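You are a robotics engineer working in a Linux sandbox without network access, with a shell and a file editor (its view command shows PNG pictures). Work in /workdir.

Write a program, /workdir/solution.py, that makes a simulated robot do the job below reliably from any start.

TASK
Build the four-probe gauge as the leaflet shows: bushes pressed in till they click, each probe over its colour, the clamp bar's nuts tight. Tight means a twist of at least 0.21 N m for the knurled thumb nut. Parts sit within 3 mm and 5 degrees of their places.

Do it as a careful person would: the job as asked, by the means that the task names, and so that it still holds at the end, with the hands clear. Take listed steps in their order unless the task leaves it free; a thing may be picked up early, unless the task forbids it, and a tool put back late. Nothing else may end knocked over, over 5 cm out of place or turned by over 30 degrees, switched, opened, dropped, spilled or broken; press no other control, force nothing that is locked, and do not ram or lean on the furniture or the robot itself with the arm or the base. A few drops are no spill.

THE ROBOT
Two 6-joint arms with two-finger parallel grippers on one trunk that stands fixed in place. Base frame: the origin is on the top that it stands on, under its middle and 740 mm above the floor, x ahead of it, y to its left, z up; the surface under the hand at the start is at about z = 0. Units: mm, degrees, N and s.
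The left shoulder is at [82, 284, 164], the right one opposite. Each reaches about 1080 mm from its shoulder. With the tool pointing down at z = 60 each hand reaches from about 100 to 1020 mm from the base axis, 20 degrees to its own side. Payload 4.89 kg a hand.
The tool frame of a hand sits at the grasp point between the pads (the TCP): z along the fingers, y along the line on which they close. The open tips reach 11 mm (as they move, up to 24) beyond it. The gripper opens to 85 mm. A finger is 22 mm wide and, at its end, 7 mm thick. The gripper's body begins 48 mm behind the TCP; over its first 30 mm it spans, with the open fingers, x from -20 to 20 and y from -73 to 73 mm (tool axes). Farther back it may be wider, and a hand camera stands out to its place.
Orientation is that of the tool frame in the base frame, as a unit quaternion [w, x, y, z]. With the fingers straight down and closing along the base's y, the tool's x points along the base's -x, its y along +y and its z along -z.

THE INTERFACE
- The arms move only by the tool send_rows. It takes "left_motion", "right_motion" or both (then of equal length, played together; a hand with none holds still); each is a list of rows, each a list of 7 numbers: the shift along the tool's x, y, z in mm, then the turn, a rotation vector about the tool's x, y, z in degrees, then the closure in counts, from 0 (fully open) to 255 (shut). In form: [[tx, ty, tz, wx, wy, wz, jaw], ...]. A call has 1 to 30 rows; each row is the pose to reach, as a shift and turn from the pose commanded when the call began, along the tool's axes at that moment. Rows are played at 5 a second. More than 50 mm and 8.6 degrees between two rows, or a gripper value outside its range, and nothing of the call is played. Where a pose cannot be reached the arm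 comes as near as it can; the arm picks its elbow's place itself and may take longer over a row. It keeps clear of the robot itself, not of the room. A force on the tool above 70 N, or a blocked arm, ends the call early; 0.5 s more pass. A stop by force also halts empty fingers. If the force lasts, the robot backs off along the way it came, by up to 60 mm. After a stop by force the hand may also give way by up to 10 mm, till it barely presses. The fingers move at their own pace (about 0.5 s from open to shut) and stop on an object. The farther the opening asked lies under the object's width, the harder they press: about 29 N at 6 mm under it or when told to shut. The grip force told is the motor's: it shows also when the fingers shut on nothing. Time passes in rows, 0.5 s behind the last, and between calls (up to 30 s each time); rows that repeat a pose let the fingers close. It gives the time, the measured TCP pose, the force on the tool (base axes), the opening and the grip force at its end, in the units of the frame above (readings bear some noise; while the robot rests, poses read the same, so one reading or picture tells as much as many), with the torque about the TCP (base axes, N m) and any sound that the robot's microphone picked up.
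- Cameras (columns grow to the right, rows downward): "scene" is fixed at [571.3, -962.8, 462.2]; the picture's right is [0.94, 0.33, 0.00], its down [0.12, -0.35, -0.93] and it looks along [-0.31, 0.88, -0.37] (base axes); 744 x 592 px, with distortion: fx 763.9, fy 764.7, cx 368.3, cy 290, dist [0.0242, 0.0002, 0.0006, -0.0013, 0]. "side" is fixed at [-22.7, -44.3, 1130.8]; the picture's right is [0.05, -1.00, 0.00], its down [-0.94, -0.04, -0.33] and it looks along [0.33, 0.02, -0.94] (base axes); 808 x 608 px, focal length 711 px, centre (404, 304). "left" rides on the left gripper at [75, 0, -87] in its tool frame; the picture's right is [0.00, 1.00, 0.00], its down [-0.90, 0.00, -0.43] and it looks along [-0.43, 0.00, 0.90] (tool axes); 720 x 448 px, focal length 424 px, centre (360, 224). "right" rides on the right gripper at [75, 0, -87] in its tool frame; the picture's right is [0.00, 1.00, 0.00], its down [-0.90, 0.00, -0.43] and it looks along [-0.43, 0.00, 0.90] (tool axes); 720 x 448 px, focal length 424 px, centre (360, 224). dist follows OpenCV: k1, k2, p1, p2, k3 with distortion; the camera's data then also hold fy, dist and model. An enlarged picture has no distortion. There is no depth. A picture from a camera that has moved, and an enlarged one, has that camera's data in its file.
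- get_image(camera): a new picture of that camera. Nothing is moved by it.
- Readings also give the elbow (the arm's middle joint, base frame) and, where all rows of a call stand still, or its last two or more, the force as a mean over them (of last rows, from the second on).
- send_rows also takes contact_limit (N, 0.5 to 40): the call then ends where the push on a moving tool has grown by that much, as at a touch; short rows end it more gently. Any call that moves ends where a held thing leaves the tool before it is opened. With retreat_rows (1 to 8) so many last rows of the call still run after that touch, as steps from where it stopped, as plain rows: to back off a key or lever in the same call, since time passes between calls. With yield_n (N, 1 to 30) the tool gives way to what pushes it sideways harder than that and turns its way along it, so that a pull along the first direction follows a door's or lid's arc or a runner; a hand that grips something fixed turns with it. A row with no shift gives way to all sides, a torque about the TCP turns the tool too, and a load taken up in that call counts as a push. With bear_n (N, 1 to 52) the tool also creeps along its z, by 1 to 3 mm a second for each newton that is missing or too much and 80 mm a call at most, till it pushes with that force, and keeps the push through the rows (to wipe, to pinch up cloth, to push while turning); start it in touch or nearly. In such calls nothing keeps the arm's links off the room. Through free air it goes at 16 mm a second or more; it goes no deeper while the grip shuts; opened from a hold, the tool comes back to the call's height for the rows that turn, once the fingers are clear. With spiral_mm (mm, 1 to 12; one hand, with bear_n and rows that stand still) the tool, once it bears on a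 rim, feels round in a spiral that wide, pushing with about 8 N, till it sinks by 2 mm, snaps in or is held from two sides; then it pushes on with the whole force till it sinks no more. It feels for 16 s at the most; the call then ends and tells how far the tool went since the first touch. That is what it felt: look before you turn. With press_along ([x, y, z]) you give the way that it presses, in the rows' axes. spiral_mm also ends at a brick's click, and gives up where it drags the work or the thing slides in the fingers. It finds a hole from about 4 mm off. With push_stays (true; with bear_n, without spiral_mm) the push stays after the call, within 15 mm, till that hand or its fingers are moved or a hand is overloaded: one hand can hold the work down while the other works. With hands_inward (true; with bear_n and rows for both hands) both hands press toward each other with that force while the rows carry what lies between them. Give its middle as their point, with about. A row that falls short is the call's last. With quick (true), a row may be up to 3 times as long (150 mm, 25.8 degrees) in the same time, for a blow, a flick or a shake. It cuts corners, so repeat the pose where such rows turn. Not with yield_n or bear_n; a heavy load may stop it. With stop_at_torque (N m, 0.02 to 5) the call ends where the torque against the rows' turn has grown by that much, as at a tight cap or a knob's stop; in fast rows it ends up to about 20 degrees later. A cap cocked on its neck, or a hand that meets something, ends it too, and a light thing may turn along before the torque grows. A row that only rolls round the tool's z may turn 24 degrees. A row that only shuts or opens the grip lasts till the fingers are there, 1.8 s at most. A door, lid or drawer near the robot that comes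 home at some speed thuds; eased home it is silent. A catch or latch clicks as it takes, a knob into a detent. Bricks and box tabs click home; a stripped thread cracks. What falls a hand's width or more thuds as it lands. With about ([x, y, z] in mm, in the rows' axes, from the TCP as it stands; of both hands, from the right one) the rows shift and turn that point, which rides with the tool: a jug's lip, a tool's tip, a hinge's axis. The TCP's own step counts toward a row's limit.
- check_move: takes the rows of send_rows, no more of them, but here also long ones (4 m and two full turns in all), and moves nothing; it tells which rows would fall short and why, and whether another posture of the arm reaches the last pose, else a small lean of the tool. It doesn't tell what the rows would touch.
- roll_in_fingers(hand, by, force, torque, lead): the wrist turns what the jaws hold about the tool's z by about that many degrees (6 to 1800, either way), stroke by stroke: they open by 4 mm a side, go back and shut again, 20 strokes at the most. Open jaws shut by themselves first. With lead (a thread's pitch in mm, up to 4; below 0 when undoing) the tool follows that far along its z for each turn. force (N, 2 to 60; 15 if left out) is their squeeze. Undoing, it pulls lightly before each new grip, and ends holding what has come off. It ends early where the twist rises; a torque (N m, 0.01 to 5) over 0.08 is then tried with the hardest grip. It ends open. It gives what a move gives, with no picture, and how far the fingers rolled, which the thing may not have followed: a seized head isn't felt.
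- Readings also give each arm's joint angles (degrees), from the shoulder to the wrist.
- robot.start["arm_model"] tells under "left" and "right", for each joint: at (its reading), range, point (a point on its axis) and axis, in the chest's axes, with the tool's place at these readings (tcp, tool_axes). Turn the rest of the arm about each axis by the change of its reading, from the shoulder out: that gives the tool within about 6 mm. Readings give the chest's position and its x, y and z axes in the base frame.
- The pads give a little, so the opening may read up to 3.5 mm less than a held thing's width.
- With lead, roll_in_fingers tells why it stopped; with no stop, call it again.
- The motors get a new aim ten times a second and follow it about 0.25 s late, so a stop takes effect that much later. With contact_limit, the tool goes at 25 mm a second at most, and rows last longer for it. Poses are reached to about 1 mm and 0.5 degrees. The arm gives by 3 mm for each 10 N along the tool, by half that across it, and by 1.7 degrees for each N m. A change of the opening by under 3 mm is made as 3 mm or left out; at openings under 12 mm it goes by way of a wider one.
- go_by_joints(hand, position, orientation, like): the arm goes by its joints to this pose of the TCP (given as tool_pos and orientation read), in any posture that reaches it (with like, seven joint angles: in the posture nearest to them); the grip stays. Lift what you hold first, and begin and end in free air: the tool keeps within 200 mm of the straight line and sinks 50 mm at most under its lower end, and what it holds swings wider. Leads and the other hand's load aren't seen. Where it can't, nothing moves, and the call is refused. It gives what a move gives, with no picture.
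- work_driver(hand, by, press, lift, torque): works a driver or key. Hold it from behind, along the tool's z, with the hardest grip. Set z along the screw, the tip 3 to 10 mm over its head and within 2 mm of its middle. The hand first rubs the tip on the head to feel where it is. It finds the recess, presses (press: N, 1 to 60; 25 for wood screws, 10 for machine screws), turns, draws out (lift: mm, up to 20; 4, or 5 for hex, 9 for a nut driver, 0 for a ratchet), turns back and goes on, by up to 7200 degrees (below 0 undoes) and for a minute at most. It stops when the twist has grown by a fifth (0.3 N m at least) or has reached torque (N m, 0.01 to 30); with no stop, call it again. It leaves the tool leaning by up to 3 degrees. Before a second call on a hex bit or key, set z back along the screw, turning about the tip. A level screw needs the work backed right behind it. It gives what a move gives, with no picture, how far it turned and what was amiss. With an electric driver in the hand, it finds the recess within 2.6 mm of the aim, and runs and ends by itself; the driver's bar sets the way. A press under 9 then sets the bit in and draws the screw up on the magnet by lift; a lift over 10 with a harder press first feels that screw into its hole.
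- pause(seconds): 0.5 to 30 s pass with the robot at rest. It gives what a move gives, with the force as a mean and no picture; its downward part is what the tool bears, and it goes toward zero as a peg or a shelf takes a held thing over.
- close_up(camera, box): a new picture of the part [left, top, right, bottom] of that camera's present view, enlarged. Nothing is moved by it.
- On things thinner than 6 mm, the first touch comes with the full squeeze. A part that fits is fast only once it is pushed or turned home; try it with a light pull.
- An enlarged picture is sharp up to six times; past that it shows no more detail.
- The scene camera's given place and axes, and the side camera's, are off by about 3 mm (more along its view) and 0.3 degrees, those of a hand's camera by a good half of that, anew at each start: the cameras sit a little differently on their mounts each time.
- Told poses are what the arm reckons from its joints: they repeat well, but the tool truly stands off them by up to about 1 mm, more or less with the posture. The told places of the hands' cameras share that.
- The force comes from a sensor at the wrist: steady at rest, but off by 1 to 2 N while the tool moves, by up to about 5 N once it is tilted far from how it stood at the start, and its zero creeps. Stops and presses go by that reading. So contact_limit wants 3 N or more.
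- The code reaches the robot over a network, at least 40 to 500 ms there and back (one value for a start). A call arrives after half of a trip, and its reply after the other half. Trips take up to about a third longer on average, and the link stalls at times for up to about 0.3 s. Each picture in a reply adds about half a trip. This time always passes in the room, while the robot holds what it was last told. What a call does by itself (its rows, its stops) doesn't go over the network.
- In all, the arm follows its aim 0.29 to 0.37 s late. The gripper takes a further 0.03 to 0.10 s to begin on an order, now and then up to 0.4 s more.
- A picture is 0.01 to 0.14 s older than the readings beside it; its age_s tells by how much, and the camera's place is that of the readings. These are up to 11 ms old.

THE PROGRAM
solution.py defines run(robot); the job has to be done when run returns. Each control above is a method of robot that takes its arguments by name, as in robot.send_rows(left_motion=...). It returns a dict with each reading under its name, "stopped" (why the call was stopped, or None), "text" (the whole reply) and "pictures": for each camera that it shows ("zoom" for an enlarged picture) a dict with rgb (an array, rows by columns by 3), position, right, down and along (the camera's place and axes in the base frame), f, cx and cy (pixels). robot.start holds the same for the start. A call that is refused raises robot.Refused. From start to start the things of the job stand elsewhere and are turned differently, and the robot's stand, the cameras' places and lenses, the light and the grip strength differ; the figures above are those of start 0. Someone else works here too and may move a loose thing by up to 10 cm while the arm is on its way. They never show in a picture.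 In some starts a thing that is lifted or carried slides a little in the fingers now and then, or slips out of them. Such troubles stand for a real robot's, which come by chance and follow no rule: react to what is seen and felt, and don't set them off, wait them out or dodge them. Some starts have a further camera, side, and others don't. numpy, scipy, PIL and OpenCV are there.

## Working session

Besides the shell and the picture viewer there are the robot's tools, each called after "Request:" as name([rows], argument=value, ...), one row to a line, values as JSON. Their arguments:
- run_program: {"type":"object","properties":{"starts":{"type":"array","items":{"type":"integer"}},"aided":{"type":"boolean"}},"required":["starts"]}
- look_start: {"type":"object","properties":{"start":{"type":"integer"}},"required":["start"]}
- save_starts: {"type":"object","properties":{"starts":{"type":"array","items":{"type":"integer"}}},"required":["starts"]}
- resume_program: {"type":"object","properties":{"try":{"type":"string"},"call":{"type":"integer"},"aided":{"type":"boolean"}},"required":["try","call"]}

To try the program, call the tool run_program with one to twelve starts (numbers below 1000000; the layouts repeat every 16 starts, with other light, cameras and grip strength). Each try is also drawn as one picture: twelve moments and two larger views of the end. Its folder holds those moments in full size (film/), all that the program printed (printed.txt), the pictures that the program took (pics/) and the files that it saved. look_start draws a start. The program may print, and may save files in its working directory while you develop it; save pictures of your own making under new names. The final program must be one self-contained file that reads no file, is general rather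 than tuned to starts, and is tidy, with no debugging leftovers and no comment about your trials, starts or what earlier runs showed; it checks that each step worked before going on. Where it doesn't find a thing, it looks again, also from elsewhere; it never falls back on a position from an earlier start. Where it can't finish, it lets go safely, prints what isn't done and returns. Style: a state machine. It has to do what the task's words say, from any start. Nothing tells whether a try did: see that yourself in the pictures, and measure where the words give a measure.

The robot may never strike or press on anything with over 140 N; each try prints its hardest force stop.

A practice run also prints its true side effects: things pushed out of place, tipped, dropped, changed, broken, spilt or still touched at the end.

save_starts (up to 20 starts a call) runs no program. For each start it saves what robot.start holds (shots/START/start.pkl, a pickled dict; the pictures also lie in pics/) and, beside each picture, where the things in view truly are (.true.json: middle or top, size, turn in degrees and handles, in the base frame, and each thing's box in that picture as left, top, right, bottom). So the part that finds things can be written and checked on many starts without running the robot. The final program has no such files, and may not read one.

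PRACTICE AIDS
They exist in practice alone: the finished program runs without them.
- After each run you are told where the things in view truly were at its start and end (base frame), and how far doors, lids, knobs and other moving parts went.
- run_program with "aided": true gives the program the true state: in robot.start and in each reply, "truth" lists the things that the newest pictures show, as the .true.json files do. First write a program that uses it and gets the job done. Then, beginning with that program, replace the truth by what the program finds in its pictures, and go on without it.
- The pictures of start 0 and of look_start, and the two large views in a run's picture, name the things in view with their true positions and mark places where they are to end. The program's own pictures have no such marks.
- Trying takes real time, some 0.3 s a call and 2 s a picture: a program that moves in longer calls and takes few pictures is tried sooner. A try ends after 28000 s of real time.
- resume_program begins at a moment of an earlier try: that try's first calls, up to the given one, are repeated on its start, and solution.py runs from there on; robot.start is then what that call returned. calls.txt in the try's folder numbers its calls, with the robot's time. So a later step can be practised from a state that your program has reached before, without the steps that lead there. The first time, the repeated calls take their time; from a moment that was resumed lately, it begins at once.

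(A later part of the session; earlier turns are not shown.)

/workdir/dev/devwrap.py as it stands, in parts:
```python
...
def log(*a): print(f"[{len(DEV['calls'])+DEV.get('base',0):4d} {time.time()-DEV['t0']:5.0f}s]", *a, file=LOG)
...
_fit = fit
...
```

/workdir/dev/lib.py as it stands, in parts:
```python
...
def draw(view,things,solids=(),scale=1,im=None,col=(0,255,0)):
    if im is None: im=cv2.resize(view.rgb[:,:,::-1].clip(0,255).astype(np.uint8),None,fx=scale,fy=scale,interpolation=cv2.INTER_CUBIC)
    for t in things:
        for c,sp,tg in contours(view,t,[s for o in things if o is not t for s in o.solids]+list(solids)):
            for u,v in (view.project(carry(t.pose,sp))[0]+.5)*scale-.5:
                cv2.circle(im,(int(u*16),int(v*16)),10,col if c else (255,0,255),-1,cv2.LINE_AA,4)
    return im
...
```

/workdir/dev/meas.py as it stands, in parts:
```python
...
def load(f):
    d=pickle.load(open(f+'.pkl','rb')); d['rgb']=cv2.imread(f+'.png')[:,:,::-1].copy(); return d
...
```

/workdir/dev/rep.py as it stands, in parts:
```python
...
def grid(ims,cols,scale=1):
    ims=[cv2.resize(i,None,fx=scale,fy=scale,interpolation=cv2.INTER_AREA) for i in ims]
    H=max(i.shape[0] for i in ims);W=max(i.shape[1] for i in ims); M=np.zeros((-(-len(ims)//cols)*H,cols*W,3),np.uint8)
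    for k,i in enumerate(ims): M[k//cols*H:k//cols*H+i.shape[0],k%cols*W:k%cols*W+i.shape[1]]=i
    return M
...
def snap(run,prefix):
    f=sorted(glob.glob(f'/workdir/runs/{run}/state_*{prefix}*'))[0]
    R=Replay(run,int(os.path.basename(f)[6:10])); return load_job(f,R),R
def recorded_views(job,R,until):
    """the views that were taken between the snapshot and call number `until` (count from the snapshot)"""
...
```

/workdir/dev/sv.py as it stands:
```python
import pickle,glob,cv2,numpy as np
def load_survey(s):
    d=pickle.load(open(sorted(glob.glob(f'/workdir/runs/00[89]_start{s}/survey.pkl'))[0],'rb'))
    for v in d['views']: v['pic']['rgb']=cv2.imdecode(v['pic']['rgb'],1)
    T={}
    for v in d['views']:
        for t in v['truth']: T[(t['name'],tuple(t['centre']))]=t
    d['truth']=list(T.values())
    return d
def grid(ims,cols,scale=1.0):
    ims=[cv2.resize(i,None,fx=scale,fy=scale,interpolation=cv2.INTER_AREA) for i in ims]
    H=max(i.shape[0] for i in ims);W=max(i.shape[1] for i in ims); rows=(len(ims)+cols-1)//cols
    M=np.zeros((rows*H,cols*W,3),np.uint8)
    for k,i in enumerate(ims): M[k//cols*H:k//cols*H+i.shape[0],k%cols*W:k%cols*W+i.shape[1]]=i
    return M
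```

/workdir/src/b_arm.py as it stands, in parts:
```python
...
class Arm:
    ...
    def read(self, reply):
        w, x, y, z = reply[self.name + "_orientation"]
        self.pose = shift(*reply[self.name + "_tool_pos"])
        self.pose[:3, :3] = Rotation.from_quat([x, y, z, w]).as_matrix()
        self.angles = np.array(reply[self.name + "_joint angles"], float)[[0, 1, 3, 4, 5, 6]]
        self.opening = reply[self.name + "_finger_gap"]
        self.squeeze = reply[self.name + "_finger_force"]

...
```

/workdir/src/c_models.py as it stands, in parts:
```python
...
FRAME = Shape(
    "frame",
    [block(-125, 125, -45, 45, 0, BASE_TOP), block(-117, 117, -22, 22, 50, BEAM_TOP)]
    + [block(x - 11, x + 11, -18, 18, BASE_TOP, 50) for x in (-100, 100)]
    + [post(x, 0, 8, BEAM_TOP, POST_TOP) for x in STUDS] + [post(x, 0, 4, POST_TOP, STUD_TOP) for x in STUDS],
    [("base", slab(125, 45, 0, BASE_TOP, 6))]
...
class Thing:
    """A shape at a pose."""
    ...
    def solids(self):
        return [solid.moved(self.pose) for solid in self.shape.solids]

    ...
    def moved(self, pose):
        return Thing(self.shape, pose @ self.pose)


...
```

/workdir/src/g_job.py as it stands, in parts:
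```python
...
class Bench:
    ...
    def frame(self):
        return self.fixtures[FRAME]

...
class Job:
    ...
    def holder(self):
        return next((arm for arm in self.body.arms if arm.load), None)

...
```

```bash
cd /workdir && grep -v "STATE choose" runs/015_start7/log.txt | sed 's/: the force on the tool changed.*HEARD/ HEARD/;s/: the force on the tool changed.*//' | cut -c1-200 | awk -F'[][]' '{split($2,a," "); if (a[1]>=320 && a[1]<=470) print}'
```

```text
[ 320   646s]       fit refit q 0.86 moved [ 0.1  0.1 -0. ] 0.0deg frame [326.1 -85.5   0.3] tilt 0 (err [ 0.1 -0.5  0.3] true tilt 0)
[ 323   648s]       load [-0.06  0.12 17.25] axis [-0.02 -0.   -1.  ] lean 1.0 [0.64] blue probe [ 301.3 -140.   156.7] tilt 0 (err [ 0.3 -0.1 -1.3] true tilt 1)
[ 325   652s]     send_rows left {'contact_limit': 7} [301.1, -140.5, 153.8] F [-0.2, -0.2, 1.3] gap 17.6 24.2  
[ 326   657s]     send_rows left {'contact_limit': 9} [301.1, -140.2, 107.1] F [0.0, 0.2, 1.4] gap 17.6 23.8  
[ 329   661s] STATE confirm blue probe at +60 mm
[ 331   662s]       fit refit q 0.87 moved [0.3 0.5 0.1] 0.0deg frame [326.4 -84.9   0.4] tilt 0 (err [0.4 0.1 0.4] true tilt 0)
[ 331   662s]       fit depth_in q 0.64 moved [ 0.1 -0.1 -2.8] 0.1deg blue probe [ 301.2 -139.4   87.7] tilt 0 (err [ 0.2  0.6 -2.3] true tilt 0)
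[ 331   662s] STATE examine green probe at +20 mm
[ 337   670s]       fit refit q 0.55 moved [-0.2 -0.8 -0.1] 0.1deg frame [326.3 -85.7   0.3] tilt 0 (err [ 0.3 -0.7  0.3] true tilt 0)
[ 337   670s]       fit refit q 0.63 moved [ 0.4  0.7 -0.4] 0.1deg bush board [318.7 179.5  -1.7] tilt 0 (err [ 0.7  0.5 -1.7] true tilt 0)
[ 337   670s]       fit refit q 0.41 moved [ 1.  -0.3 -0. ] 0.1deg leaflet [ 552.5 -178.3    3.3] tilt 0 (err [ 27.9  11.1 -25. ] true tilt 0)
[ 337   671s]       part 0.72 green probe [396.1  51.1   7.3] tilt 97 (err [ 0.6 -0.2 -1.6] true tilt 96)
[ 337   672s]       part 0.45 green probe [395.4  52.1   9.9] tilt 122 (err [-5.7 -4.5 11.3] true tilt 96)
[ 337   672s] STATE pick green probe at +20 mm
[ 337   673s]       grasp 1.1s left cost 5.9 direct False w 18.0 open 31.0 tilt 10 lean 107 camside False at [-0.96 -0.   18.77] tcp [395.83  53.4   25.96]
[ 341   681s]       fit pick q 0.68 moved [-0.2  1.1 -0.3] 0.5deg green probe [395.9  52.2   7. ] tilt 97 (err [ 0.3  0.9 -2.2] true tilt 96)
[ 343   685s]     send_rows left {'contact_limit': 6} [396.2, 54.5, 25.9] F [-0.1, -0.7, 1.2] gap 31.7 0.0  
[ 345   688s]     send_rows left {'contact_limit': 25} [395.8, 54.5, 66.2] F [-0.2, -0.2, 0.4] gap 18.0 24.4  
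[ 346   690s] STATE lay_out green probe at +20 mm
[ 349   699s]     send_rows left {'contact_limit': 5} [500.1, 351.5, 29.5] F [0.0, -0.6, 0.4] gap 18.0 24.5  
[ 352   704s] STATE examine green probe at +20 mm
[ 358   712s]       part 0.69 green probe [495.8 345.9   7.3] tilt 87 (err [ 0.5  0.8 -1.2] true tilt 84)
[ 358   712s]       part 0.51 green probe [498.1 346.    8.2] tilt 86 (err [ 2.7  0.9 -0.6] true tilt 84)
[ 358   712s] STATE pick green probe at +20 mm
[ 358   713s]       grasp 0.5s left cost 3.7 direct True w 18.0 open 31.0 tilt 40 lean 47 camside True at [-4.27  0.   20.75] tcp [495.55 335.8   25.94]
[ 361   718s]       fit pick q 0.53 moved [-0.3  0.9 -0.7] 0.8deg green probe [495.5 346.8   6.6] tilt 87 (err [ 0.3  1.7 -1.6] true tilt 84)
[ 363   722s]     send_rows left {'contact_limit': 6} [495.1, 336.9, 25.7] F [-0.9, 0.0, 2.1] gap 31.3 0.0  
[ 365   726s]     send_rows left {'contact_limit': 25} [494.6, 336.8, 65.7] F [-1.1, 0.2, 1.0] gap 17.6 24.1  
[ 366   728s] STATE insert green probe at +20 mm
[ 368   733s]       fit refit q 0.52 moved [-0.3  1.9  0.1] 0.0deg frame [326.  -83.8   0.4] tilt 0 (err [-0.   1.2  0.4] true tilt 0)
[ 371   735s]       load [-4.89  0.1  20.31] axis [-0.73 -0.01 -0.68] lean 46.9 [0.82] green probe [ 316.5 -102.8  217.7] tilt 0 (err [ 1.7 -0.9 -0.3] true tilt 3)
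[ 373   738s]       fit refit q 0.51 moved [ 0.3 -0.7 -0.1] 0.1deg frame [326.2 -84.4   0.2] tilt 0 (err [0.2 0.6 0.2] true tilt 0)
[ 376   740s]       load [-4.76  0.11 20.17] axis [-0.73 -0.01 -0.68] lean 47.2 [0.85] green probe [ 316.2 -101.5  217.4] tilt 0 (err [ 1.3 -0.5 -0.6] true tilt 3)
[ 378   743s]       fit refit q 0.46 moved [ 0.1 -0.1 -0.2] 0.1deg frame [326.3 -84.5   0.1] tilt 0 (err [0.3 0.5 0.1] true tilt 0)
[ 381   745s]       load [-4.79  0.08 20.19] axis [-0.73 -0.01 -0.68] lean 47.3 [0.83] green probe [ 317.4 -102.3  216.9] tilt 0 (err [ 1.4 -0.3 -0.1] true tilt 3)
[ 383   748s]       fit refit q 0.58 moved [-0.1 -0.1 -0.3] 0.1deg frame [326.2 -84.7  -0.2] tilt 0 (err [ 0.2  0.3 -0.2] true tilt 0)
[ 386   750s]       load [-4.86  0.14 20.33] axis [-0.73 -0.   -0.69] lean 46.7 [0.86] green probe [ 317.2 -102.5  150.1] tilt 1 (err [ 1.4 -0.5 -0.9] true tilt 3)
[ 388   754s]     send_rows left {'contact_limit': 7} [300.5, -98.2, 140.3] F [0.2, -0.8, 2.5] gap 17.6 24.2  
[ 389   758s]     send_rows left {'contact_limit': 9} [300.7, -98.4, 126.5] F [0.6, -0.7, 3.0] gap 17.6 23.5 STOP stopped in row 11 (left hand)
[ 390   761s]     send_rows left {'contact_limit': 12} [300.9, -98.3, 108.1] F [3.6, -2.1, 4.5] gap 17.6 24.5  HEARD pop
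[ 393   765s] STATE confirm green probe at +20 mm
[ 395   767s]       fit refit q 0.64 moved [0.1 0.3 0.1] 0.0deg frame [326.3 -84.4  -0.1] tilt 0 (err [ 0.3  0.6 -0.1] true tilt 0)
[ 395   767s]       fit depth_in q 0.71 moved [ 1.  -0.4 -0.3] 1.7deg green probe [ 318.9 -103.    89.6] tilt 2 (err [ 1.6  0.4 -1.4] true tilt 0)
[ 395   767s] STATE examine red probe at -60 mm
[ 401   777s]       fit refit q 0.69 moved [ 0.2 -0.4 -0.1] 0.1deg bush board [318.8 179.   -1.8] tilt 0 (err [ 0.8  0.  -1.8] true tilt 0)
[ 401   777s]       part 0.83 red probe [241.9 145.8  15.9] tilt 83 (err [ 0.9  0.  -1.7] true tilt 83)
[ 401   778s]       part 0.84 red probe [241.9 145.8  15.9] tilt 83 (err [ 0.9  0.  -1.7] true tilt 83)
[ 401   778s] STATE pick red probe at -60 mm
[ 401   782s]       grasp 4.1s left cost 8.4 direct False w 63.1 open 76.1 tilt 0 lean 83 camside True at [ -0.   -21.85   9.14] tcp [240.89 124.    25.03]
[ 405   791s]       fit pick q 0.67 moved [-0.1 -0.1  0.3] 0.9deg red probe [241.8 145.8  16.2] tilt 84 (err [ 1.  -0.1 -1.1] true tilt 83)
[ 407   794s]     send_rows left {'contact_limit': 6} [240.8, 123.7, 24.6] F [-0.3, -0.4, 1.2] gap 76.0 0.0  
[ 409   797s]     send_rows left {'contact_limit': 25} [240.6, 124.3, 64.9] F [-0.2, -0.5, 0.1] gap 61.9 19.6  
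[ 410   799s] STATE lay_out red probe at -60 mm
[ 413   807s]     send_rows left {'contact_limit': 5} [508.4, 329.0, 27.5] F [0.3, -0.4, 2.0] gap 62.3 20.3  
[ 416   811s] STATE examine red probe at -60 mm
[ 422   820s]       part 0.82 red probe [500.4 345.    8.1] tilt 85 (err [ 1.1  0.9 -0.8] true tilt 83)
[ 422   820s]       part 0.44 red probe [500.4 344.8   8.4] tilt 101 (err [0.5 0.7 5.6] true tilt 83)
[ 422   820s] STATE pick red probe at -60 mm
[ 422   821s]       grasp 0.4s left cost 3.2 direct True w 18.0 open 31.0 tilt 50 lean 35 camside True at [-4.43 -0.   19.89] tcp [494.29 355.82  24.25]
[ 425   826s]       fit pick q 0.68 moved [-0.1 -0.8 -0.2] 0.6deg red probe [500.2 344.2   7.9] tilt 84 (err [ 1.   0.2 -1.3] true tilt 83)
[ 427   829s]     send_rows left {'contact_limit': 6} [494.3, 354.6, 24.2] F [0.1, -1.1, 1.5] gap 31.0 0.0  
[ 429   833s]     send_rows left {'contact_limit': 25} [494.2, 354.5, 64.0] F [0.3, -1.4, 0.8] gap 17.6 24.1  
[ 430   835s] STATE insert red probe at -60 mm
[ 432   842s]       fit refit q 0.58 moved [-0.  -0.4 -0.1] 0.0deg frame [326.3 -84.8  -0.2] tilt 0 (err [ 0.3  0.2 -0.2] true tilt 0)
[ 435   845s]       load [-4.29  0.07 19.49] axis [-0.57  0.01 -0.82] lean 34.5 [0.89] red probe [351.3 -30.  211.4] tilt 1 (err [ 1.3 -0.2 -0.6] true tilt 2)
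[ 437   848s]       fit refit q 0.43 moved [-0.1 -0.  -0. ] 0.0deg frame [326.2 -84.8  -0.3] tilt 0 (err [ 0.2  0.2 -0.3] true tilt 0)
[ 440   850s]       load [-4.37  0.08 19.5 ] axis [-0.58  0.01 -0.82] lean 35.3 [0.83] red probe [351.9 -30.2 211.3] tilt 1 (err [ 0.7 -0.2 -0.7] true tilt 2)
[ 442   853s]       fit refit q 0.56 moved [-0.2 -0.   0. ] 0.1deg frame [326.1 -84.9  -0.2] tilt 0 (err [ 0.1  0.1 -0.2] true tilt 0)
[ 445   855s]       load [-4.29  0.04 19.3 ] axis [-0.57  0.   -0.82] lean 34.7 [0.78] red probe [352.1 -30.6 143.7] tilt 1 (err [ 1.3 -0.7 -0.3] true tilt 2)
[ 447   860s]     send_rows left {'contact_limit': 7} [337.4, -27.1, 137.0] F [-0.1, -0.8, 2.6] gap 17.6 24.4  
[ 448   865s]     send_rows left {'contact_limit': 9} [337.9, -26.8, 105.9] F [4.0, -1.8, 4.5] gap 17.6 24.1  
[ 451   870s] STATE confirm red probe at -60 mm
[ 453   872s]       fit refit q 0.59 moved [0.1 0.2 0. ] 0.0deg frame [326.2 -84.7  -0.2] tilt 0 (err [ 0.2  0.3 -0.2] true tilt 0)
[ 453   872s]       fit depth_in q 0.76 moved [ 0.3 -0.3 -0.5] 0.1deg red probe [351.8 -30.6  89.3] tilt 0 (err [ 0.8  0.4 -0.7] true tilt 0)
[ 453   872s] STATE examine clamp bar at +0 mm
[ 458   881s]       fit refit q 0.87 moved [ 0.1 -0.1 -0.2] 0.1deg clamp bar [ 362.8 -361.    19.4] tilt 0 (err [-0.3 -0.  -0.6] true tilt 0)
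[ 458   881s] STATE pick clamp bar at +0 mm
[ 458   881s]       grasp 0.1s right cost 0.1 direct True w 50.0 open 63.0 tilt 0 lean 0 camside True at [ 0.03  0.   36.62] tcp [ 362.74 -361.04   55.98]
[ 461   885s]       fit pick q 0.88 moved [-0.   0.   0.6] 0.3deg clamp bar [ 362.8 -361.    19.9] tilt 0 (err [-0.2 -0.  -0.1] true tilt 0)
[ 463   889s]     send_rows right {'contact_limit': 6} [362.7, -360.8, 56.4] F [0.3, 0.5, -0.3] gap 63.4 0.0  
[ 465   894s]     send_rows right {'contact_limit': 25} [362.3, -360.9, 94.8] F [-0.4, 0.5, -2.4] gap 50.0 30.1  
[ 466   895s] STATE insert clamp bar at +0 mm
[ 468   901s]       fit refit q 0.68 moved [-0.7 -0.1 -0. ] 0.3deg frame [325.5 -84.8  -0.2] tilt 0 (err [-0.5  0.2 -0.2] true tilt 0)
[ 469   902s]       load [ 0.02  0.03 36.28] axis [-0.  0. -1.] lean 0.1 [0.89] clamp bar [326.9 -84.4 158.5] tilt 0 (err [-0.1  0.5 -0.5] true tilt 0)
```

```bash
cd /workdir && export OMP_NUM_THREADS=1 OPENBLAS_NUM_THREADS=1 && python3 - <<'P'
import pickle
def calls(run):
    out=[]; f=open(f'/workdir/runs/{run}/calls.pkl','rb')
    try:
        while 1: out.append(pickle.load(f))
    except EOFError: return out
c=calls('015_start7')
for k in list(range(386,393))+[446,447,448]:
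    n,kw,r=c[k]
    if n=='send_rows': print(k+1,{a:b for a,b in kw.items() if 'motion' not in a},len(kw['left_motion']),r['left_tool_pos'],r['left_wrist_force'],r['left_wrist_torque'],r['stopped'],r.get('heard'))
P
for s in 1 5 6 7; do grep "contact_limit': 9\|contact_limit': 12\|load .*probe" runs/015_start$s/log.txt | sed 's/: the force on the tool changed.*//' | awk '/load/{l=$0} /contact/{print l; print}' | cut -c1-190 | grep -A1 "probe"; done | grep -v "^--"
```

```text
387 {} 5 [299.7, -97.9, 154.4] [-0.7, -0.6, 1.7] [0.17, 0.14, -0.07] None None
388 {'contact_limit': 7} 15 [300.5, -98.2, 140.3] [0.2, -0.8, 2.5] [0.16, 0.14, -0.08] None None
389 {'contact_limit': 9} 17 [300.7, -98.4, 126.5] [0.6, -0.7, 3.0] [0.16, 0.19, -0.07] stopped in row 11 (left hand): the force on the tool changed by as much as was asked; the commanded pose now lies on the row's line, as far along as the tool got None
390 {'contact_limit': 12} 13 [300.9, -98.3, 108.1] [3.6, -2.1, 4.5] [0.12, 0.05, -0.11] None pop
391 {} 4 [301.1, -98.4, 107.8] [-0.6, -0.3, 2.4] [0.15, 0.16, -0.1] None None
392 {} 6 [299.7, -97.9, 127.6] [-0.5, -0.2, 1.9] [0.11, 0.13, -0.12] None None
393 {} 6 [299.8, -98.1, 182.9] [-0.4, -0.7, 2.2] [0.2, 0.16, -0.07] None None
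447 {'contact_limit': 7} 15 [337.4, -27.1, 137.0] [-0.1, -0.8, 2.6] [0.2, 0.15, -0.01] None None
448 {'contact_limit': 9} 17 [337.9, -26.8, 105.9] [4.0, -1.8, 4.5] [0.06, 0.0, -0.1] None None
449 {} 4 [338.0, -26.8, 105.4] [0.0, -0.1, 2.5] [0.12, 0.16, -0.1] None None
[ 269   570s]       load [-0.43 -0.44 17.33] axis [-0.02 -0.01 -1.  ] lean 1.0 [0.81] yellow probe [300.9 -69.3 163.9] tilt 0 (err [-0.1 -0.2  0.9] true tilt 1)
[ 272   583s]     send_rows left {'contact_limit': 9} [301.1, -68.9, 108.2] F [-0.1, -0.2, -0.3] gap 18.1 25.2  
[ 311   638s]       load [-0.69 -0.44 17.06] axis [-0.01 -0.   -1.  ] lean 0.7 [0.63] blue probe [ 271.2 -144.1  157.9] tilt 0 (err [ 0.2 -0.2 -0.1] true tilt 1)
[ 314   649s]     send_rows left {'contact_limit': 9} [270.5, -144.5, 109.0] F [0.3, 3.1, 1.1] gap 17.7 24.3  
[ 363   738s]       load [-4.47 -0.35 18.68] axis [-0.7   0.   -0.72] lean 44.3 [0.84] red probe [312.4 -32.7 145.8] tilt 1 (err [-0.8  0.3  0.8] true tilt 1)
[ 366   747s]     send_rows left {'contact_limit': 9} [297.9, -28.6, 109.6] F [3.3, -0.3, 2.4] gap 18.1 25.1  
[ 443   882s]       load [-5.51 -0.47 18.11] axis [-0.72 -0.   -0.7 ] lean 45.8 [0.77] green probe [ 286.5 -104.8  151.9] tilt 1 (err [0.4 0.9 0.9] true tilt 3)
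[ 446   891s]     send_rows left {'contact_limit': 9} [298.2, -92.8, 124.1] F [0.7, -2.3, -1.1] gap 17.7 25.1 STOP stopped in row 11 (left hand)
[ 443   882s]       load [-5.51 -0.47 18.11] axis [-0.72 -0.   -0.7 ] lean 45.8 [0.77] green probe [ 286.5 -104.8  151.9] tilt 1 (err [0.4 0.9 0.9] true tilt 3)
[ 447   895s]     send_rows left {'contact_limit': 12} [297.8, -93.5, 110.2] F [-2.5, -2.8, 1.5] gap 17.7 25.1  
[ 443   882s]       load [-5.51 -0.47 18.11] axis [-0.72 -0.   -0.7 ] lean 45.8 [0.77] green probe [ 286.5 -104.8  151.9] tilt 1 (err [0.4 0.9 0.9] true tilt 3)
[ 474   938s]     send_rows right {'contact_limit': 9} [292.1, -87.4, 148.9] F [-0.2, 1.0, -1.1] gap 50.0 27.8  
[ 232   506s]       load [-0.27 -0.07 17.36] axis [-0.01  0.   -1.  ] lean 0.7 [0.79] yellow probe [253.2 -87.5 163.3] tilt 1 (err [-0.2  0.4 -0.7] true tilt 2)
[ 235   517s]     send_rows left {'contact_limit': 9} [252.0, -87.9, 108.6] F [-3.6, -0.8, 1.9] gap 18.0 20.2  
[ 274   577s]       load [ 0.2  -0.08 16.65] axis [-0.02 -0.   -1.  ] lean 0.9 [0.8] blue probe [331.  -75.8 156.8] tilt 0 (err [ 0.1  0.2 -1.2] true tilt 1)
[ 277   588s]     send_rows left {'contact_limit': 9} [330.4, -75.9, 107.8] F [-0.9, -2.6, 0.3] gap 18.0 26.7  
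[ 340   690s]       load [-4.35 -0.11 20.01] axis [-0.58 -0.01 -0.81] lean 35.6 [0.87] green probe [292.  -81.6 150.7] tilt 0 (err [-1.   0.4 -0.3] true tilt 2)
[ 343   701s]     send_rows left {'contact_limit': 9} [306.0, -82.5, 124.2] F [0.0, -1.0, -0.8] gap 18.0 19.1 STOP stopped in row 13 (left hand)
[ 340   690s]       load [-4.35 -0.11 20.01] axis [-0.58 -0.01 -0.81] lean 35.6 [0.87] green probe [292.  -81.6 150.7] tilt 0 (err [-1.   0.4 -0.3] true tilt 2)
[ 344   706s]     send_rows left {'contact_limit': 12} [305.2, -82.7, 106.5] F [-2.1, -0.7, 2.0] gap 18.0 19.0  
[ 373   756s]       load [-3.93 -0.07 22.48] axis [-0.82 -0.   -0.57] lean 55.1 [0.73] red probe [211.4 -93.3 145.1] tilt 0 (err [ 0.2 -0.2  0.1] true tilt 2)
[ 376   765s]     send_rows left {'contact_limit': 9} [212.4, -72.7, 106.1] F [0.8, -4.5, 1.2] gap 17.6 18.3  
[ 373   756s]       load [-3.93 -0.07 22.48] axis [-0.82 -0.   -0.57] lean 55.1 [0.73] red probe [211.4 -93.3 145.1] tilt 0 (err [ 0.2 -0.2  0.1] true tilt 2)
[ 403   811s]     send_rows right {'contact_limit': 9} [271.0, -85.5, 148.4] F [0.4, 0.0, -1.5] gap 50.0 27.2  
[ 241   514s]       load [ 0.01 -0.24 17.27] axis [-0.02 -0.   -1.  ] lean 1.1 [0.76] yellow probe [363.4 -21.5 161.7] tilt 0 (err [-0.6  0.5 -2.3] true tilt 1)
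[ 244   524s]     send_rows left {'contact_limit': 9} [363.7, -21.7, 107.0] F [0.7, -0.2, -0.4] gap 18.0 20.6  
[ 283   580s]       load [-0.12 -0.23 16.73] axis [-0.02 -0.   -1.  ] lean 1.1 [0.77] blue probe [ 357.1 -100.1  155.8] tilt 0 (err [-0.9 -0.  -2.2] true tilt 1)
[ 286   591s]     send_rows left {'contact_limit': 9} [358.0, -100.9, 107.9] F [0.0, -4.7, 1.8] gap 18.0 17.8  
[ 373   742s]       load [-4.18 -0.26 19.61] axis [-0.58 -0.01 -0.81] lean 35.6 [0.8] green probe [360.6 -61.8 148.5] tilt 0 (err [-1.4 -0.8 -1.5] true tilt 1)
[ 376   751s]     send_rows left {'contact_limit': 9} [368.8, -49.9, 104.5] F [0.6, -0.3, 2.7] gap 17.6 17.4  
[ 425   828s]       load [-6.87 -0.2  19.94] axis [-0.41 -0.   -0.91] lean 24.3 [0.88] red probe [365.9  18.2 143.1] tilt 0 (err [-0.   0.2 -1.9] true tilt 1)
[ 428   839s]     send_rows left {'contact_limit': 9} [352.4, 16.9, 104.7] F [4.9, 0.1, 1.4] gap 18.0 20.5  
[ 425   828s]       load [-6.87 -0.2  19.94] axis [-0.41 -0.   -0.91] lean 24.3 [0.88] red probe [365.9  18.2 143.1] tilt 0 (err [-0.   0.2 -1.9] true tilt 1)
[ 455   885s]     send_rows right {'contact_limit': 9} [363.3, -41.2, 148.4] F [-1.7, 0.0, 5.5] gap 50.0 22.8  
[ 281   579s]       load [-0.63  0.12 16.77] axis [-0.01 -0.   -1.  ] lean 0.9 [0.77] yellow probe [334.6 -67.3 162.4] tilt 0 (err [ 0.5 -0.3 -1.6] true tilt 1)
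[ 284   592s]     send_rows left {'contact_limit': 9} [334.2, -67.7, 107.1] F [1.8, 2.6, 2.3] gap 18.0 25.7  
[ 323   648s]       load [-0.06  0.12 17.25] axis [-0.02 -0.   -1.  ] lean 1.0 [0.64] blue probe [ 301.3 -140.   156.7] tilt 0 (err [ 0.3 -0.1 -1.3] true tilt 1)
[ 326   657s]     send_rows left {'contact_limit': 9} [301.1, -140.2, 107.1] F [0.0, 0.2, 1.4] gap 17.6 23.8  
[ 386   750s]       load [-4.86  0.14 20.33] axis [-0.73 -0.   -0.69] lean 46.7 [0.86] green probe [ 317.2 -102.5  150.1] tilt 1 (err [ 1.4 -0.5 -0.9] true tilt 3)
[ 389   758s]     send_rows left {'contact_limit': 9} [300.7, -98.4, 126.5] F [0.6, -0.7, 3.0] gap 17.6 23.5 STOP stopped in row 11 (left hand)
[ 386   750s]       load [-4.86  0.14 20.33] axis [-0.73 -0.   -0.69] lean 46.7 [0.86] green probe [ 317.2 -102.5  150.1] tilt 1 (err [ 1.4 -0.5 -0.9] true tilt 3)
[ 390   761s]     send_rows left {'contact_limit': 12} [300.9, -98.3, 108.1] F [3.6, -2.1, 4.5] gap 17.6 24.5  HEARD pop
[ 445   855s]       load [-4.29  0.04 19.3 ] axis [-0.57  0.   -0.82] lean 34.7 [0.78] red probe [352.1 -30.6 143.7] tilt 1 (err [ 1.3 -0.7 -0.3] true tilt 2)
[ 448   865s]     send_rows left {'contact_limit': 9} [337.9, -26.8, 105.9] F [4.0, -1.8, 4.5] gap 17.6 24.1  
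[ 445   855s]       load [-4.29  0.04 19.3 ] axis [-0.57  0.   -0.82] lean 34.7 [0.78] red probe [352.1 -30.6 143.7] tilt 1 (err [ 1.3 -0.7 -0.3] true tilt 2)
[ 475   911s]     send_rows right {'contact_limit': 9} [325.4, -84.8, 148.3] F [-0.3, 0.4, 0.4] gap 50.0 29.7  
```

```bash
cd /workdir && cat > dev/lg.sh <<'E'
#!/bin/bash
# lg.sh run from to
grep -v "STATE choose" /workdir/runs/$1/log.txt | sed 's/: the force on the tool changed.*HEARD/ HEARD/;s/: the force on the tool changed.*//' | cut -c1-200 | awk -v a=$2 -v b=$3 -F'[][]' '{split($2,x," "); if (x[1]>=a && x[1]<=b) print}'
E
chmod +x dev/lg.sh; dev/lg.sh 015_start1 385 440; echo; dev/lg.sh 015_start6 290 335; echo;  dev/lg.sh 015_start6 458 515
```

```text
[ 385   778s] STATE lay_out green probe at +20 mm
[ 388   787s]     send_rows left {'contact_limit': 5} [325.1, 397.1, 31.2] F [0.4, -0.3, -0.3] gap 18.1 23.7  
[ 391   790s] STATE examine green probe at +20 mm
[ 397   799s]       part 0.75 green probe [327.7 394.9   9.4] tilt 84 (err [ 0.   0.8 -0.1] true tilt 84)
[ 397   799s]       part 0.75 green probe [327.7 394.9   9.4] tilt 84 (err [ 0.   0.8 -0.1] true tilt 84)
[ 397   799s] STATE pick green probe at +20 mm
[ 397   800s]       grasp 0.4s left cost 2.8 direct True w 18.0 open 31.0 tilt 40 lean 44 camside True at [-4.3   0.   18.78] tcp [327.88 386.14  26.54]
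[ 400   804s]       fit pick q 0.59 moved [-0.6 -0.5 -0.4] 1.3deg green probe [327.  394.4   9. ] tilt 85 (err [-0.4  0.4 -0. ] true tilt 84)
[ 402   808s]     send_rows left {'contact_limit': 6} [327.2, 385.8, 26.6] F [-0.4, 0.4, 0.3] gap 31.2 0.1  
[ 404   811s]     send_rows left {'contact_limit': 25} [327.2, 385.9, 65.9] F [0.1, 0.4, -0.4] gap 17.7 24.8  
[ 405   813s] STATE insert green probe at +20 mm
[ 407   819s]       fit refit q 0.37 moved [ 0.2  1.9 -0.1] 0.5deg frame [292.5 -85.8   1.5] tilt 0 (err [-0.5  2.2  1.5] true tilt 0)
[ 407   819s] TROUBLE the frame is not where it was
[ 407   819s] STATE recover green probe at +20 mm
[ 407   819s] STATE survey green probe at +20 mm
[ 432   858s]       fit refit q 0.75 moved [0.2 0.2 0.4] 0.1deg frame [292.5 -87.5   2. ] tilt 0 (err [-0.5  0.5  2. ] true tilt 0)
[ 432   858s]       fit refit q 0.66 moved [-1.2  0.4  0.6] 0.1deg bush board [317.4 179.2   0.5] tilt 0
[ 432   859s]       fit refit q 0.52 moved [1.  1.3 2. ] 0.1deg bar board [ 315.3 -388.    -1.4] tilt 0 (err [-0.7  1.  -1.4] true tilt 0)
[ 432   859s]       fit refit q 0.95 moved [-0.6 -0.7  0.3] 0.1deg leaflet [571.8 -62.3   3.6] tilt 0
[ 432   859s] STATE list_parts green probe at +20 mm
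[ 432   861s]       part 0.88 nut [ 229.4 -301.9   14.1] tilt 47 (err [-0.2  0.9  0.7] true tilt 44)
[ 432   861s]       part 0.79 nut [ 409.3 -423.6   13.7] tilt 44 (err [-1.1  0.6  0.2] true tilt 43)
[ 432   863s] STATE insert green probe at +20 mm
[ 435   874s]       fit refit q 0.55 moved [ 2.3  1.7 -0.2] 0.0deg frame [294.8 -85.8   1.8] tilt 0 (err [1.8 2.2 1.8] true tilt 0)
[ 438   876s]       load [-5.28 -0.4  17.9 ] axis [-0.72 -0.   -0.69] lean 46.4 [0.83] green probe [ 284.2 -105.4  218.2] tilt 1 (err [0.5 1.1 1.2] true tilt 1)
[ 440   880s]       fit refit q 0.75 moved [-0.4 -0.1 -0.3] 0.1deg frame [294.4 -85.9   1.5] tilt 0 (err [1.4 2.1 1.5] true tilt 0)

[ 291   597s]       fit refit q 0.86 moved [ 0.2 -0.1  0. ] 0.0deg frame [361.9 -40.7   0.1] tilt 0 (err [-1.1  1.3  0.1] true tilt 0)
[ 291   597s]       fit depth_in q 0.58 moved [ 0.1 -0.9 -1.2] 0.9deg blue probe [ 357.7 -101.5   89. ] tilt 1 (err [-0.2  0.1 -1. ] true tilt 0)
[ 291   597s] STATE examine red probe at +60 mm
[ 298   608s]       fit refit q 0.64 moved [ 0.1  0.2 -0.1] 0.1deg bar board [ 369.  -311.3   -1.8] tilt 0 (err [ 1.  -0.3 -1.8] true tilt 0)
[ 298   609s]       part 0.43 red probe [ 414.  -347.1   28.3] tilt 120 (err [ -24.4 -681.9   32.3] true tilt 83)
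[ 298   611s] TROUBLE the red probe is not where it was
[ 298   611s] STATE recover red probe at +60 mm
[ 298   611s] STATE survey red probe at +60 mm
[ 323   642s]       fit refit q 0.70 moved [ 0.2 -0.9  0.2] 0.0deg frame [362.  -41.6   0.3] tilt 0 (err [-1.   0.4  0.3] true tilt 0)
[ 323   642s]       fit refit q 0.64 moved [-0.3  0.2  0.8] 0.1deg bush board [366.8 229.2  -0.9] tilt 0 (err [-1.2  0.2 -0.9] true tilt 0)
[ 323   642s]       fit refit q 0.59 moved [ 0.2 -0.   0.1] 0.0deg bar board [ 369.2 -311.3   -1.8] tilt 0 (err [ 1.2 -0.3 -1.8] true tilt 0)
[ 323   643s]       fit refit q 0.91 moved [ 1.1 -0.3 -0.1] 0.1deg leaflet [602.7  22.7   2.1] tilt 0
[ 323   643s] STATE list_parts red probe at +60 mm
[ 323   646s]       part 0.68 green probe [346.5 122.   17.5] tilt 83 (err [-1.6  0.8 -0.4] true tilt 84)
[ 323   649s]       part 0.72 red probe [443.6 345.5   7.8] tilt 86 (err [-1.2  1.3 -0.8] true tilt 83)
[ 323   650s]       part 0.27 red probe [ 541.8 -149.7   70.5] tilt 47 (err [ 111.5 -481.4   48.5] true tilt 83)
[ 323   651s]       part 0.90 nut [ 322.2 -211.6   16.3] tilt 3 (err [ 0.2  0.5 -1.7] true tilt 0)
[ 323   652s]       part 0.82 nut [ 267.  -245.1   10.9] tilt 10 (err [-0.6  1.  -0. ] true tilt 13)
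[ 323   653s] STATE examine green probe at -20 mm
[ 329   664s]       fit refit q 0.58 moved [-0.2 -1.5 -1.3] 0.1deg frame [361.8 -43.1  -1. ] tilt 0 (err [-1.2 -1.1 -1. ] true tilt 0)
[ 329   665s]       fit refit q 0.81 moved [ 0.3  0.2 -0.4] 0.0deg bush board [367.1 229.4  -1.3] tilt 0 (err [-0.9  0.4 -1.3] true tilt 0)
[ 329   666s]       part 0.66 green probe [346.5 121.2  14.7] tilt 86 (err [-0.4 -0.2 -2.1] true tilt 84)
[ 329   666s]       part 0.74 green probe [346.5 121.2  14.9] tilt 86 (err [-1.3  0.1 -2.1] true tilt 84)
[ 329   666s] STATE pick green probe at -20 mm
[ 329   667s]       grasp 1.5s left cost 6.2 direct False w 18.0 open 31.0 tilt 0 lean 86 camside False at [-6.    0.   21.14] tcp [344.74 115.51  36.01]
[ 333   676s]       fit pick q 0.74 moved [0.7 1.1 0.3] 0.8deg green probe [347.2 122.3  15.2] tilt 85 (err [-0.5  1.1 -2.1] true tilt 84)
[ 335   679s]     send_rows left {'contact_limit': 6} [345.0, 116.2, 36.2] F [0.7, -0.1, -0.2] gap 31.2 0.1  

[ 458   888s] STATE confirm clamp bar at +0 mm
[ 460   891s]       fit refit q 0.77 moved [-0.1 -0.3 -0.1] 0.1deg frame [363.3 -41.3  -0.9] tilt 0 (err [ 0.3  0.7 -0.9] true tilt 0)
[ 460   891s]       fit depth_in q 0.82 moved [-0.3 -0.1  0.8] 0.8deg clamp bar [363.1 -41.4 111.9] tilt 1 (err [-0.2  0.5 -0.1] true tilt 0)
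[ 460   891s] STATE examine nut at -102 mm
[ 466   901s]       fit refit q 0.67 moved [ 0.1  0.5 -0.1] 0.1deg frame [363.4 -40.8  -1. ] tilt 0 (err [ 0.4  1.2 -1. ] true tilt 0)
[ 466   901s]       fit refit q 0.78 moved [-0.3  0.  -0.2] 0.0deg bar board [ 369.  -311.3   -2. ] tilt 0 (err [ 1.  -0.3 -2. ] true tilt 0)
[ 466   902s]       part 0.83 nut [ 322.7 -211.9   16.1] tilt 2 (err [ 0.7  0.1 -1.9] true tilt 0)
[ 466   903s]       part 0.82 nut [ 322.6 -211.9   16. ] tilt 2 (err [ 0.7  0.1 -2. ] true tilt 0)
[ 466   904s]       part 0.81 nut [ 267.6 -246.    11.5] tilt 14 (err [ 0.1 -0.   0.5] true tilt 13)
[ 466   904s]       part 0.79 nut [ 267.6 -246.    11.5] tilt 14 (err [0.1 0.  0.6] true tilt 13)
[ 466   905s]       part 0.83 nut [ 322.7 -211.9   16.1] tilt 2 (err [ 0.7  0.1 -1.9] true tilt 0)
[ 466   905s]       part 0.83 nut [ 322.6 -211.9   16. ] tilt 2 (err [ 0.7  0.1 -2. ] true tilt 0)
[ 466   905s] STATE pick nut at -102 mm
[ 466   906s]       grasp 1.0s right cost 0.1 direct True w 28.0 open 41.0 tilt 1 lean 2 camside False at [ 0.   0.  16.5] tcp [ 322.59 -211.73   32.58]
[ 469   913s]       fit pick q 0.01 moved [0.1 0.  0. ] 0.0deg nut [ 322.7 -211.8   16.1] tilt 2 (err [54.8 34.2  5.1] true tilt 13)
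[ 469   913s] TROUBLE the nut is not where it was
[ 469   913s] STATE recover nut at -102 mm
[ 470   915s]     send_rows right {'contact_limit': 25} [322.0, -211.7, 182.5] F [-0.4, 0.2, 0.3] gap 40.8 0.0  
[ 470   915s] STATE survey nut at -102 mm
[ 495   943s]       fit refit q 0.63 moved [-1.3 -0.5  1.5] 0.1deg frame [362.1 -41.3   0.5] tilt 0 (err [-0.9  0.7  0.5] true tilt 0)
[ 495   943s]       fit refit q 0.62 moved [-0.6  0.8  0.9] 0.1deg bush board [366.7 229.2  -0.9] tilt 0 (err [-1.3  0.2 -0.9] true tilt 0)
[ 495   944s]       fit refit q 0.64 moved [ 0.2  0.1 -0.2] 0.0deg bar board [ 369.2 -311.2   -2.2] tilt 0 (err [ 1.2 -0.2 -2.2] true tilt 0)
[ 495   944s]       fit refit q 0.95 moved [-0.1 -0.1  0.4] 0.0deg leaflet [602.6  22.6   2.5] tilt 0
[ 495   944s] STATE list_parts nut at -102 mm
[ 495   945s]       part 0.94 nut [ 370.1 -296.8   16.2] tilt 6 (err [ 1.3  0.2 -1.8] true tilt 0)
[ 495   945s]       part 0.80 nut [ 267.  -245.2   11.4] tilt 13 (err [-0.6  1.   0.4] true tilt 13)
[ 495   946s] STATE examine nut at -102 mm
[ 502   959s]       fit refit q 0.64 moved [0.2 0.3 0.3] 0.0deg bar board [ 369.4 -310.9   -1.8] tilt 0 (err [ 1.4  0.1 -1.8] true tilt 0)
[ 502   959s]       part 0.77 nut [ 268.2 -245.5   11.6] tilt 14 (err [0.7 0.5 0.7] true tilt 13)
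[ 502   959s]       part 0.77 nut [ 268.2 -245.5   11.6] tilt 15 (err [0.7 0.5 0.6] true tilt 13)
[ 502   959s] STATE pick nut at -102 mm
[ 502   960s]       grasp 0.3s right cost 0.7 direct True w 28.0 open 41.0 tilt 0 lean 14 camside False at [-5.   0.  16.5] tcp [ 263.23 -245.65   28.12]
[ 505   965s]       fit pick q 0.51 moved [ 0.1 -0.5 -0.9] 0.5deg nut [ 268.3 -246.    10.7] tilt 14 (err [ 0.8 -0.  -0.3] true tilt 13)
[ 507   968s]     send_rows right {'contact_limit': 6} [263.4, -246.0, 28.5] F [-0.4, -0.4, 0.3] gap 40.8 0.0  
[ 509   973s]     send_rows right {'contact_limit': 25} [262.9, -246.1, 68.1] F [-0.5, -0.3, -0.4] gap 27.2 19.4  
[ 510   975s] STATE insert nut at -102 mm
[ 512   978s]       fit refit q 0.83 moved [ 1.2  1.  -0. ] 0.1deg frame [363.3 -40.3   0.5] tilt 0 (err [0.3 1.7 0.5] true tilt 0)
[ 513   979s]       load [-5.33 -0.19 18.01] axis [ 0.21  0.   -0.98] lean 12.2 [0.62] nut [ 355.  -142.8  167.3] tilt 2 (err [ 0.9  0.2 -0.7] true tilt 1)
[ 515   982s]       fit refit q 0.85 moved [-0.   0.1  0. ] 0.0deg frame [363.3 -40.2   0.5] tilt 0 (err [0.3 1.8 0.5] true tilt 0)
```

```bash
cd /workdir && dev/lg.sh 015_start6 30 56; for s in 1 5 6 7; do grep "fit refit.*frame" runs/015_start$s/log.txt | awk '{for(i=1;i<=NF;i++) if($i=="q") printf "%s ", $(i+1)} END{print ""}' | tr ' ' '\n' | sort -n | head -8 | tr '\n' ' '; echo; done
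```

```text
[  37    74s]       fit calibrate q 0.61 moved [ 1.1 -0.6  0.1] 0.1deg frame [363.4 -41.2  -0.8] tilt 0 (err [ 0.4  0.8 -0.8] true tilt 0)
[  46    90s]       fit calibrate q 0.62 moved [-1.6 -0.5 -0.4] 0.1deg frame [361.9 -41.7  -1.2] tilt 0 (err [-1.1  0.3 -1.2] true tilt 0)
[  46    95s]       fit refit q 0.65 moved [0.6 0.  0.3] 0.1deg frame [362.5 -41.6  -0.9] tilt 0 (err [-0.5  0.4 -0.9] true tilt 0)
[  46    97s]       fit refit q 0.46 moved [ 2.6 -1.4  0.7] 0.1deg bush board [366.3 230.1  -0.4] tilt 0 (err [-1.7  1.1 -0.4] true tilt 0)
[  46    98s]       fit refit q 0.55 moved [-2.2 -0.7  0.6] 0.0deg bar board [ 368.9 -311.4   -1.8] tilt 0 (err [ 0.9 -0.4 -1.8] true tilt 0)
[  46    99s]       fit refit q 0.93 moved [-0.1 -1.1  0.8] 0.0deg leaflet [602.6  23.1   2.4] tilt 0 (err [ 28.    3.4 -25.8] true tilt 0)
[  46    99s] mounts [array([ 73.32,  -0.07, -88.54]), array([ 75.58,   0.1 , -86.79])] ['blue probe at -60 mm', 'green probe at -20 mm', 'yellow probe at +20 mm', 'red probe at +60 mm']
[  46    99s] STATE list_parts None
[  46   105s]       part 0.84 bush [442.7  51.9   9.5] tilt 75 (err [-0.   1.1 -2.6] true tilt 75)
[  46   107s]       part 0.83 bush [360.7 238.3  27.1] tilt 6 (err [-0.9  0.9 -1.9] true tilt 0)
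[  46   109s]       part 0.67 bush [288.1 281.9  28.4] tilt 1 (err [-1.9  0.  -0.6] true tilt 0)
[  46   110s]       part 0.83 bush [275.5 383.    5. ] tilt 178 (err [-1.5 -0.2 -0. ] true tilt 180)
[  46   118s]       part 0.75 blue probe [411.9 253.4  71.1] tilt 1 (err [-0.5  0.8 -1.9] true tilt 0)
[  46   126s]       part 0.82 green probe [347.5 122.6  16.7] tilt 85 (err [-0.6  1.5 -0.5] true tilt 84)
[  46   132s]       part 0.76 yellow probe [411.5 301.   77.9] tilt 2 (err [-0.8  0.3 -1.1] true tilt 0)
[  46   140s]       part 0.48 red probe [438.8 345.   16.9] tilt 74 (err [-5.3  1.1  3.9] true tilt 83)
[  46   143s]       part 0.44 red probe [ 410.9 -202.2   29. ] tilt 98 (err [ -21.1 -568.1   24.9] true tilt 83)
[  46   145s]       part 0.48 red probe [ 399.6 -343.8   48.6] tilt 36 (err [ -28.8 -701.4   23.8] true tilt 83)
[  46   147s]       part 0.79 nut [ 322.  -211.8   16.2] tilt 3 (err [ 0.1  0.3 -1.8] true tilt 0)
[  46   148s]       part 0.79 nut [ 267.7 -245.    10.3] tilt 15 (err [ 0.2  1.  -0.6] true tilt 13)
[  46   150s] STATE examine bush at -60 mm
[  52   174s]       fit refit q 0.58 moved [ 0.8 -1.4 -0.8] 0.1deg bush board [367.1 228.7  -1.1] tilt 0 (err [-0.9 -0.3 -1.1] true tilt 0)
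[  52   175s]       part 0.87 bush [276.4 383.5   3.2] tilt 180 (err [-0.6  0.5 -1.8] true tilt 180)
[  52   175s]       part 0.87 bush [276.4 383.4   3.3] tilt 180 (err [-0.6  0.4 -1.7] true tilt 180)
[  52   175s] STATE pick bush at -60 mm
[  52   177s]       grasp 2.3s left cost 7.5 direct False w 22.0 open 35.0 tilt 20 lean 160 camside False at [ 8.    0.   21.89] tcp [276.39 383.42  26.6 ]
[  55   183s]       fit pick q 0.83 moved [ 0.3 -0.3  0.7] 0.2deg bush [276.7 383.2   4. ] tilt 180 (err [-0.3  0.1 -1. ] true tilt 180)
 0.37 0.44 0.55 0.57 0.57 0.58 0.59 
 0.56 0.57 0.58 0.59 0.60 0.61 0.62 
 0.49 0.52 0.58 0.58 0.59 0.59 0.61 
 0.43 0.45 0.46 0.48 0.49 0.51 0.52 
```

```bash
cd /workdir && export OMP_NUM_THREADS=1 OPENBLAS_NUM_THREADS=1 && sed -n '/^def draw/,$p' dev/lib.py | head -40; cat > /tmp/a.py <<'P'
exec(open('/workdir/dev/rep.py').read())
job,R=snap('015_start1','0405_insert')
v=recorded_views(job,R,2)[0]
arm=job.holder()
v.blinds+= [s.moved(arm.pose) for s in arm.load.solids]
b=job.bench
im=draw(v,[b.frame],b.solids(b.frame))
t=Thing(FRAME,b.frame.pose); print(_fit(t,[v],b.solids(b.frame),(2,2,.3,0,0,1),(4,2,1.2),.3))
im2=draw(v,[t],b.solids(b.frame))
cv2.imwrite('/tmp/a.png',grid([im,im2],1,1.6)[...,::-1])
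P
python3 /tmp/a.py
```

```text
def draw(view,things,solids=(),scale=1,im=None,col=(0,255,0)):
    if im is None: im=cv2.resize(view.rgb[:,:,::-1].clip(0,255).astype(np.uint8),None,fx=scale,fy=scale,interpolation=cv2.INTER_CUBIC)
    for t in things:
        for c,sp,tg in contours(view,t,[s for o in things if o is not t for s in o.solids]+list(solids)):
            for u,v in (view.project(carry(t.pose,sp))[0]+.5)*scale-.5:
                cv2.circle(im,(int(u*16),int(v*16)),10,col if c else (255,0,255),-1,cv2.LINE_AA,4)
    return im
def yaw_of(T): return np.degrees(np.arctan2(T[1,0],T[0,0]))
NAMES={'bush':'brass guide bush','nut':'knurled thumb nut','clamp bar':'red clamp bar','frame':'gauge frame','bar board':'clamp bar board'}
def report(th,truth):
    sh=th.shape; c=carry(th.pose,(sh.skin.min(0)+sh.skin.max(0))/2); name=NAMES.get(sh.name,sh.name.replace('probe','gauge probe'))
    t=min([t for t in truth if t['name']==name],key=lambda t:np.linalg.norm(c-t['centre']),default=None)
    if t is None: return np.array([99,99,99.]),99
    tilt=angle_between(th.axis,Z); tt=t['tilt'] if sh is not NUT else min(t['tilt'],180-t['tilt'])
    return c-t['centre'],tilt-tt
0.36903116830493793
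```

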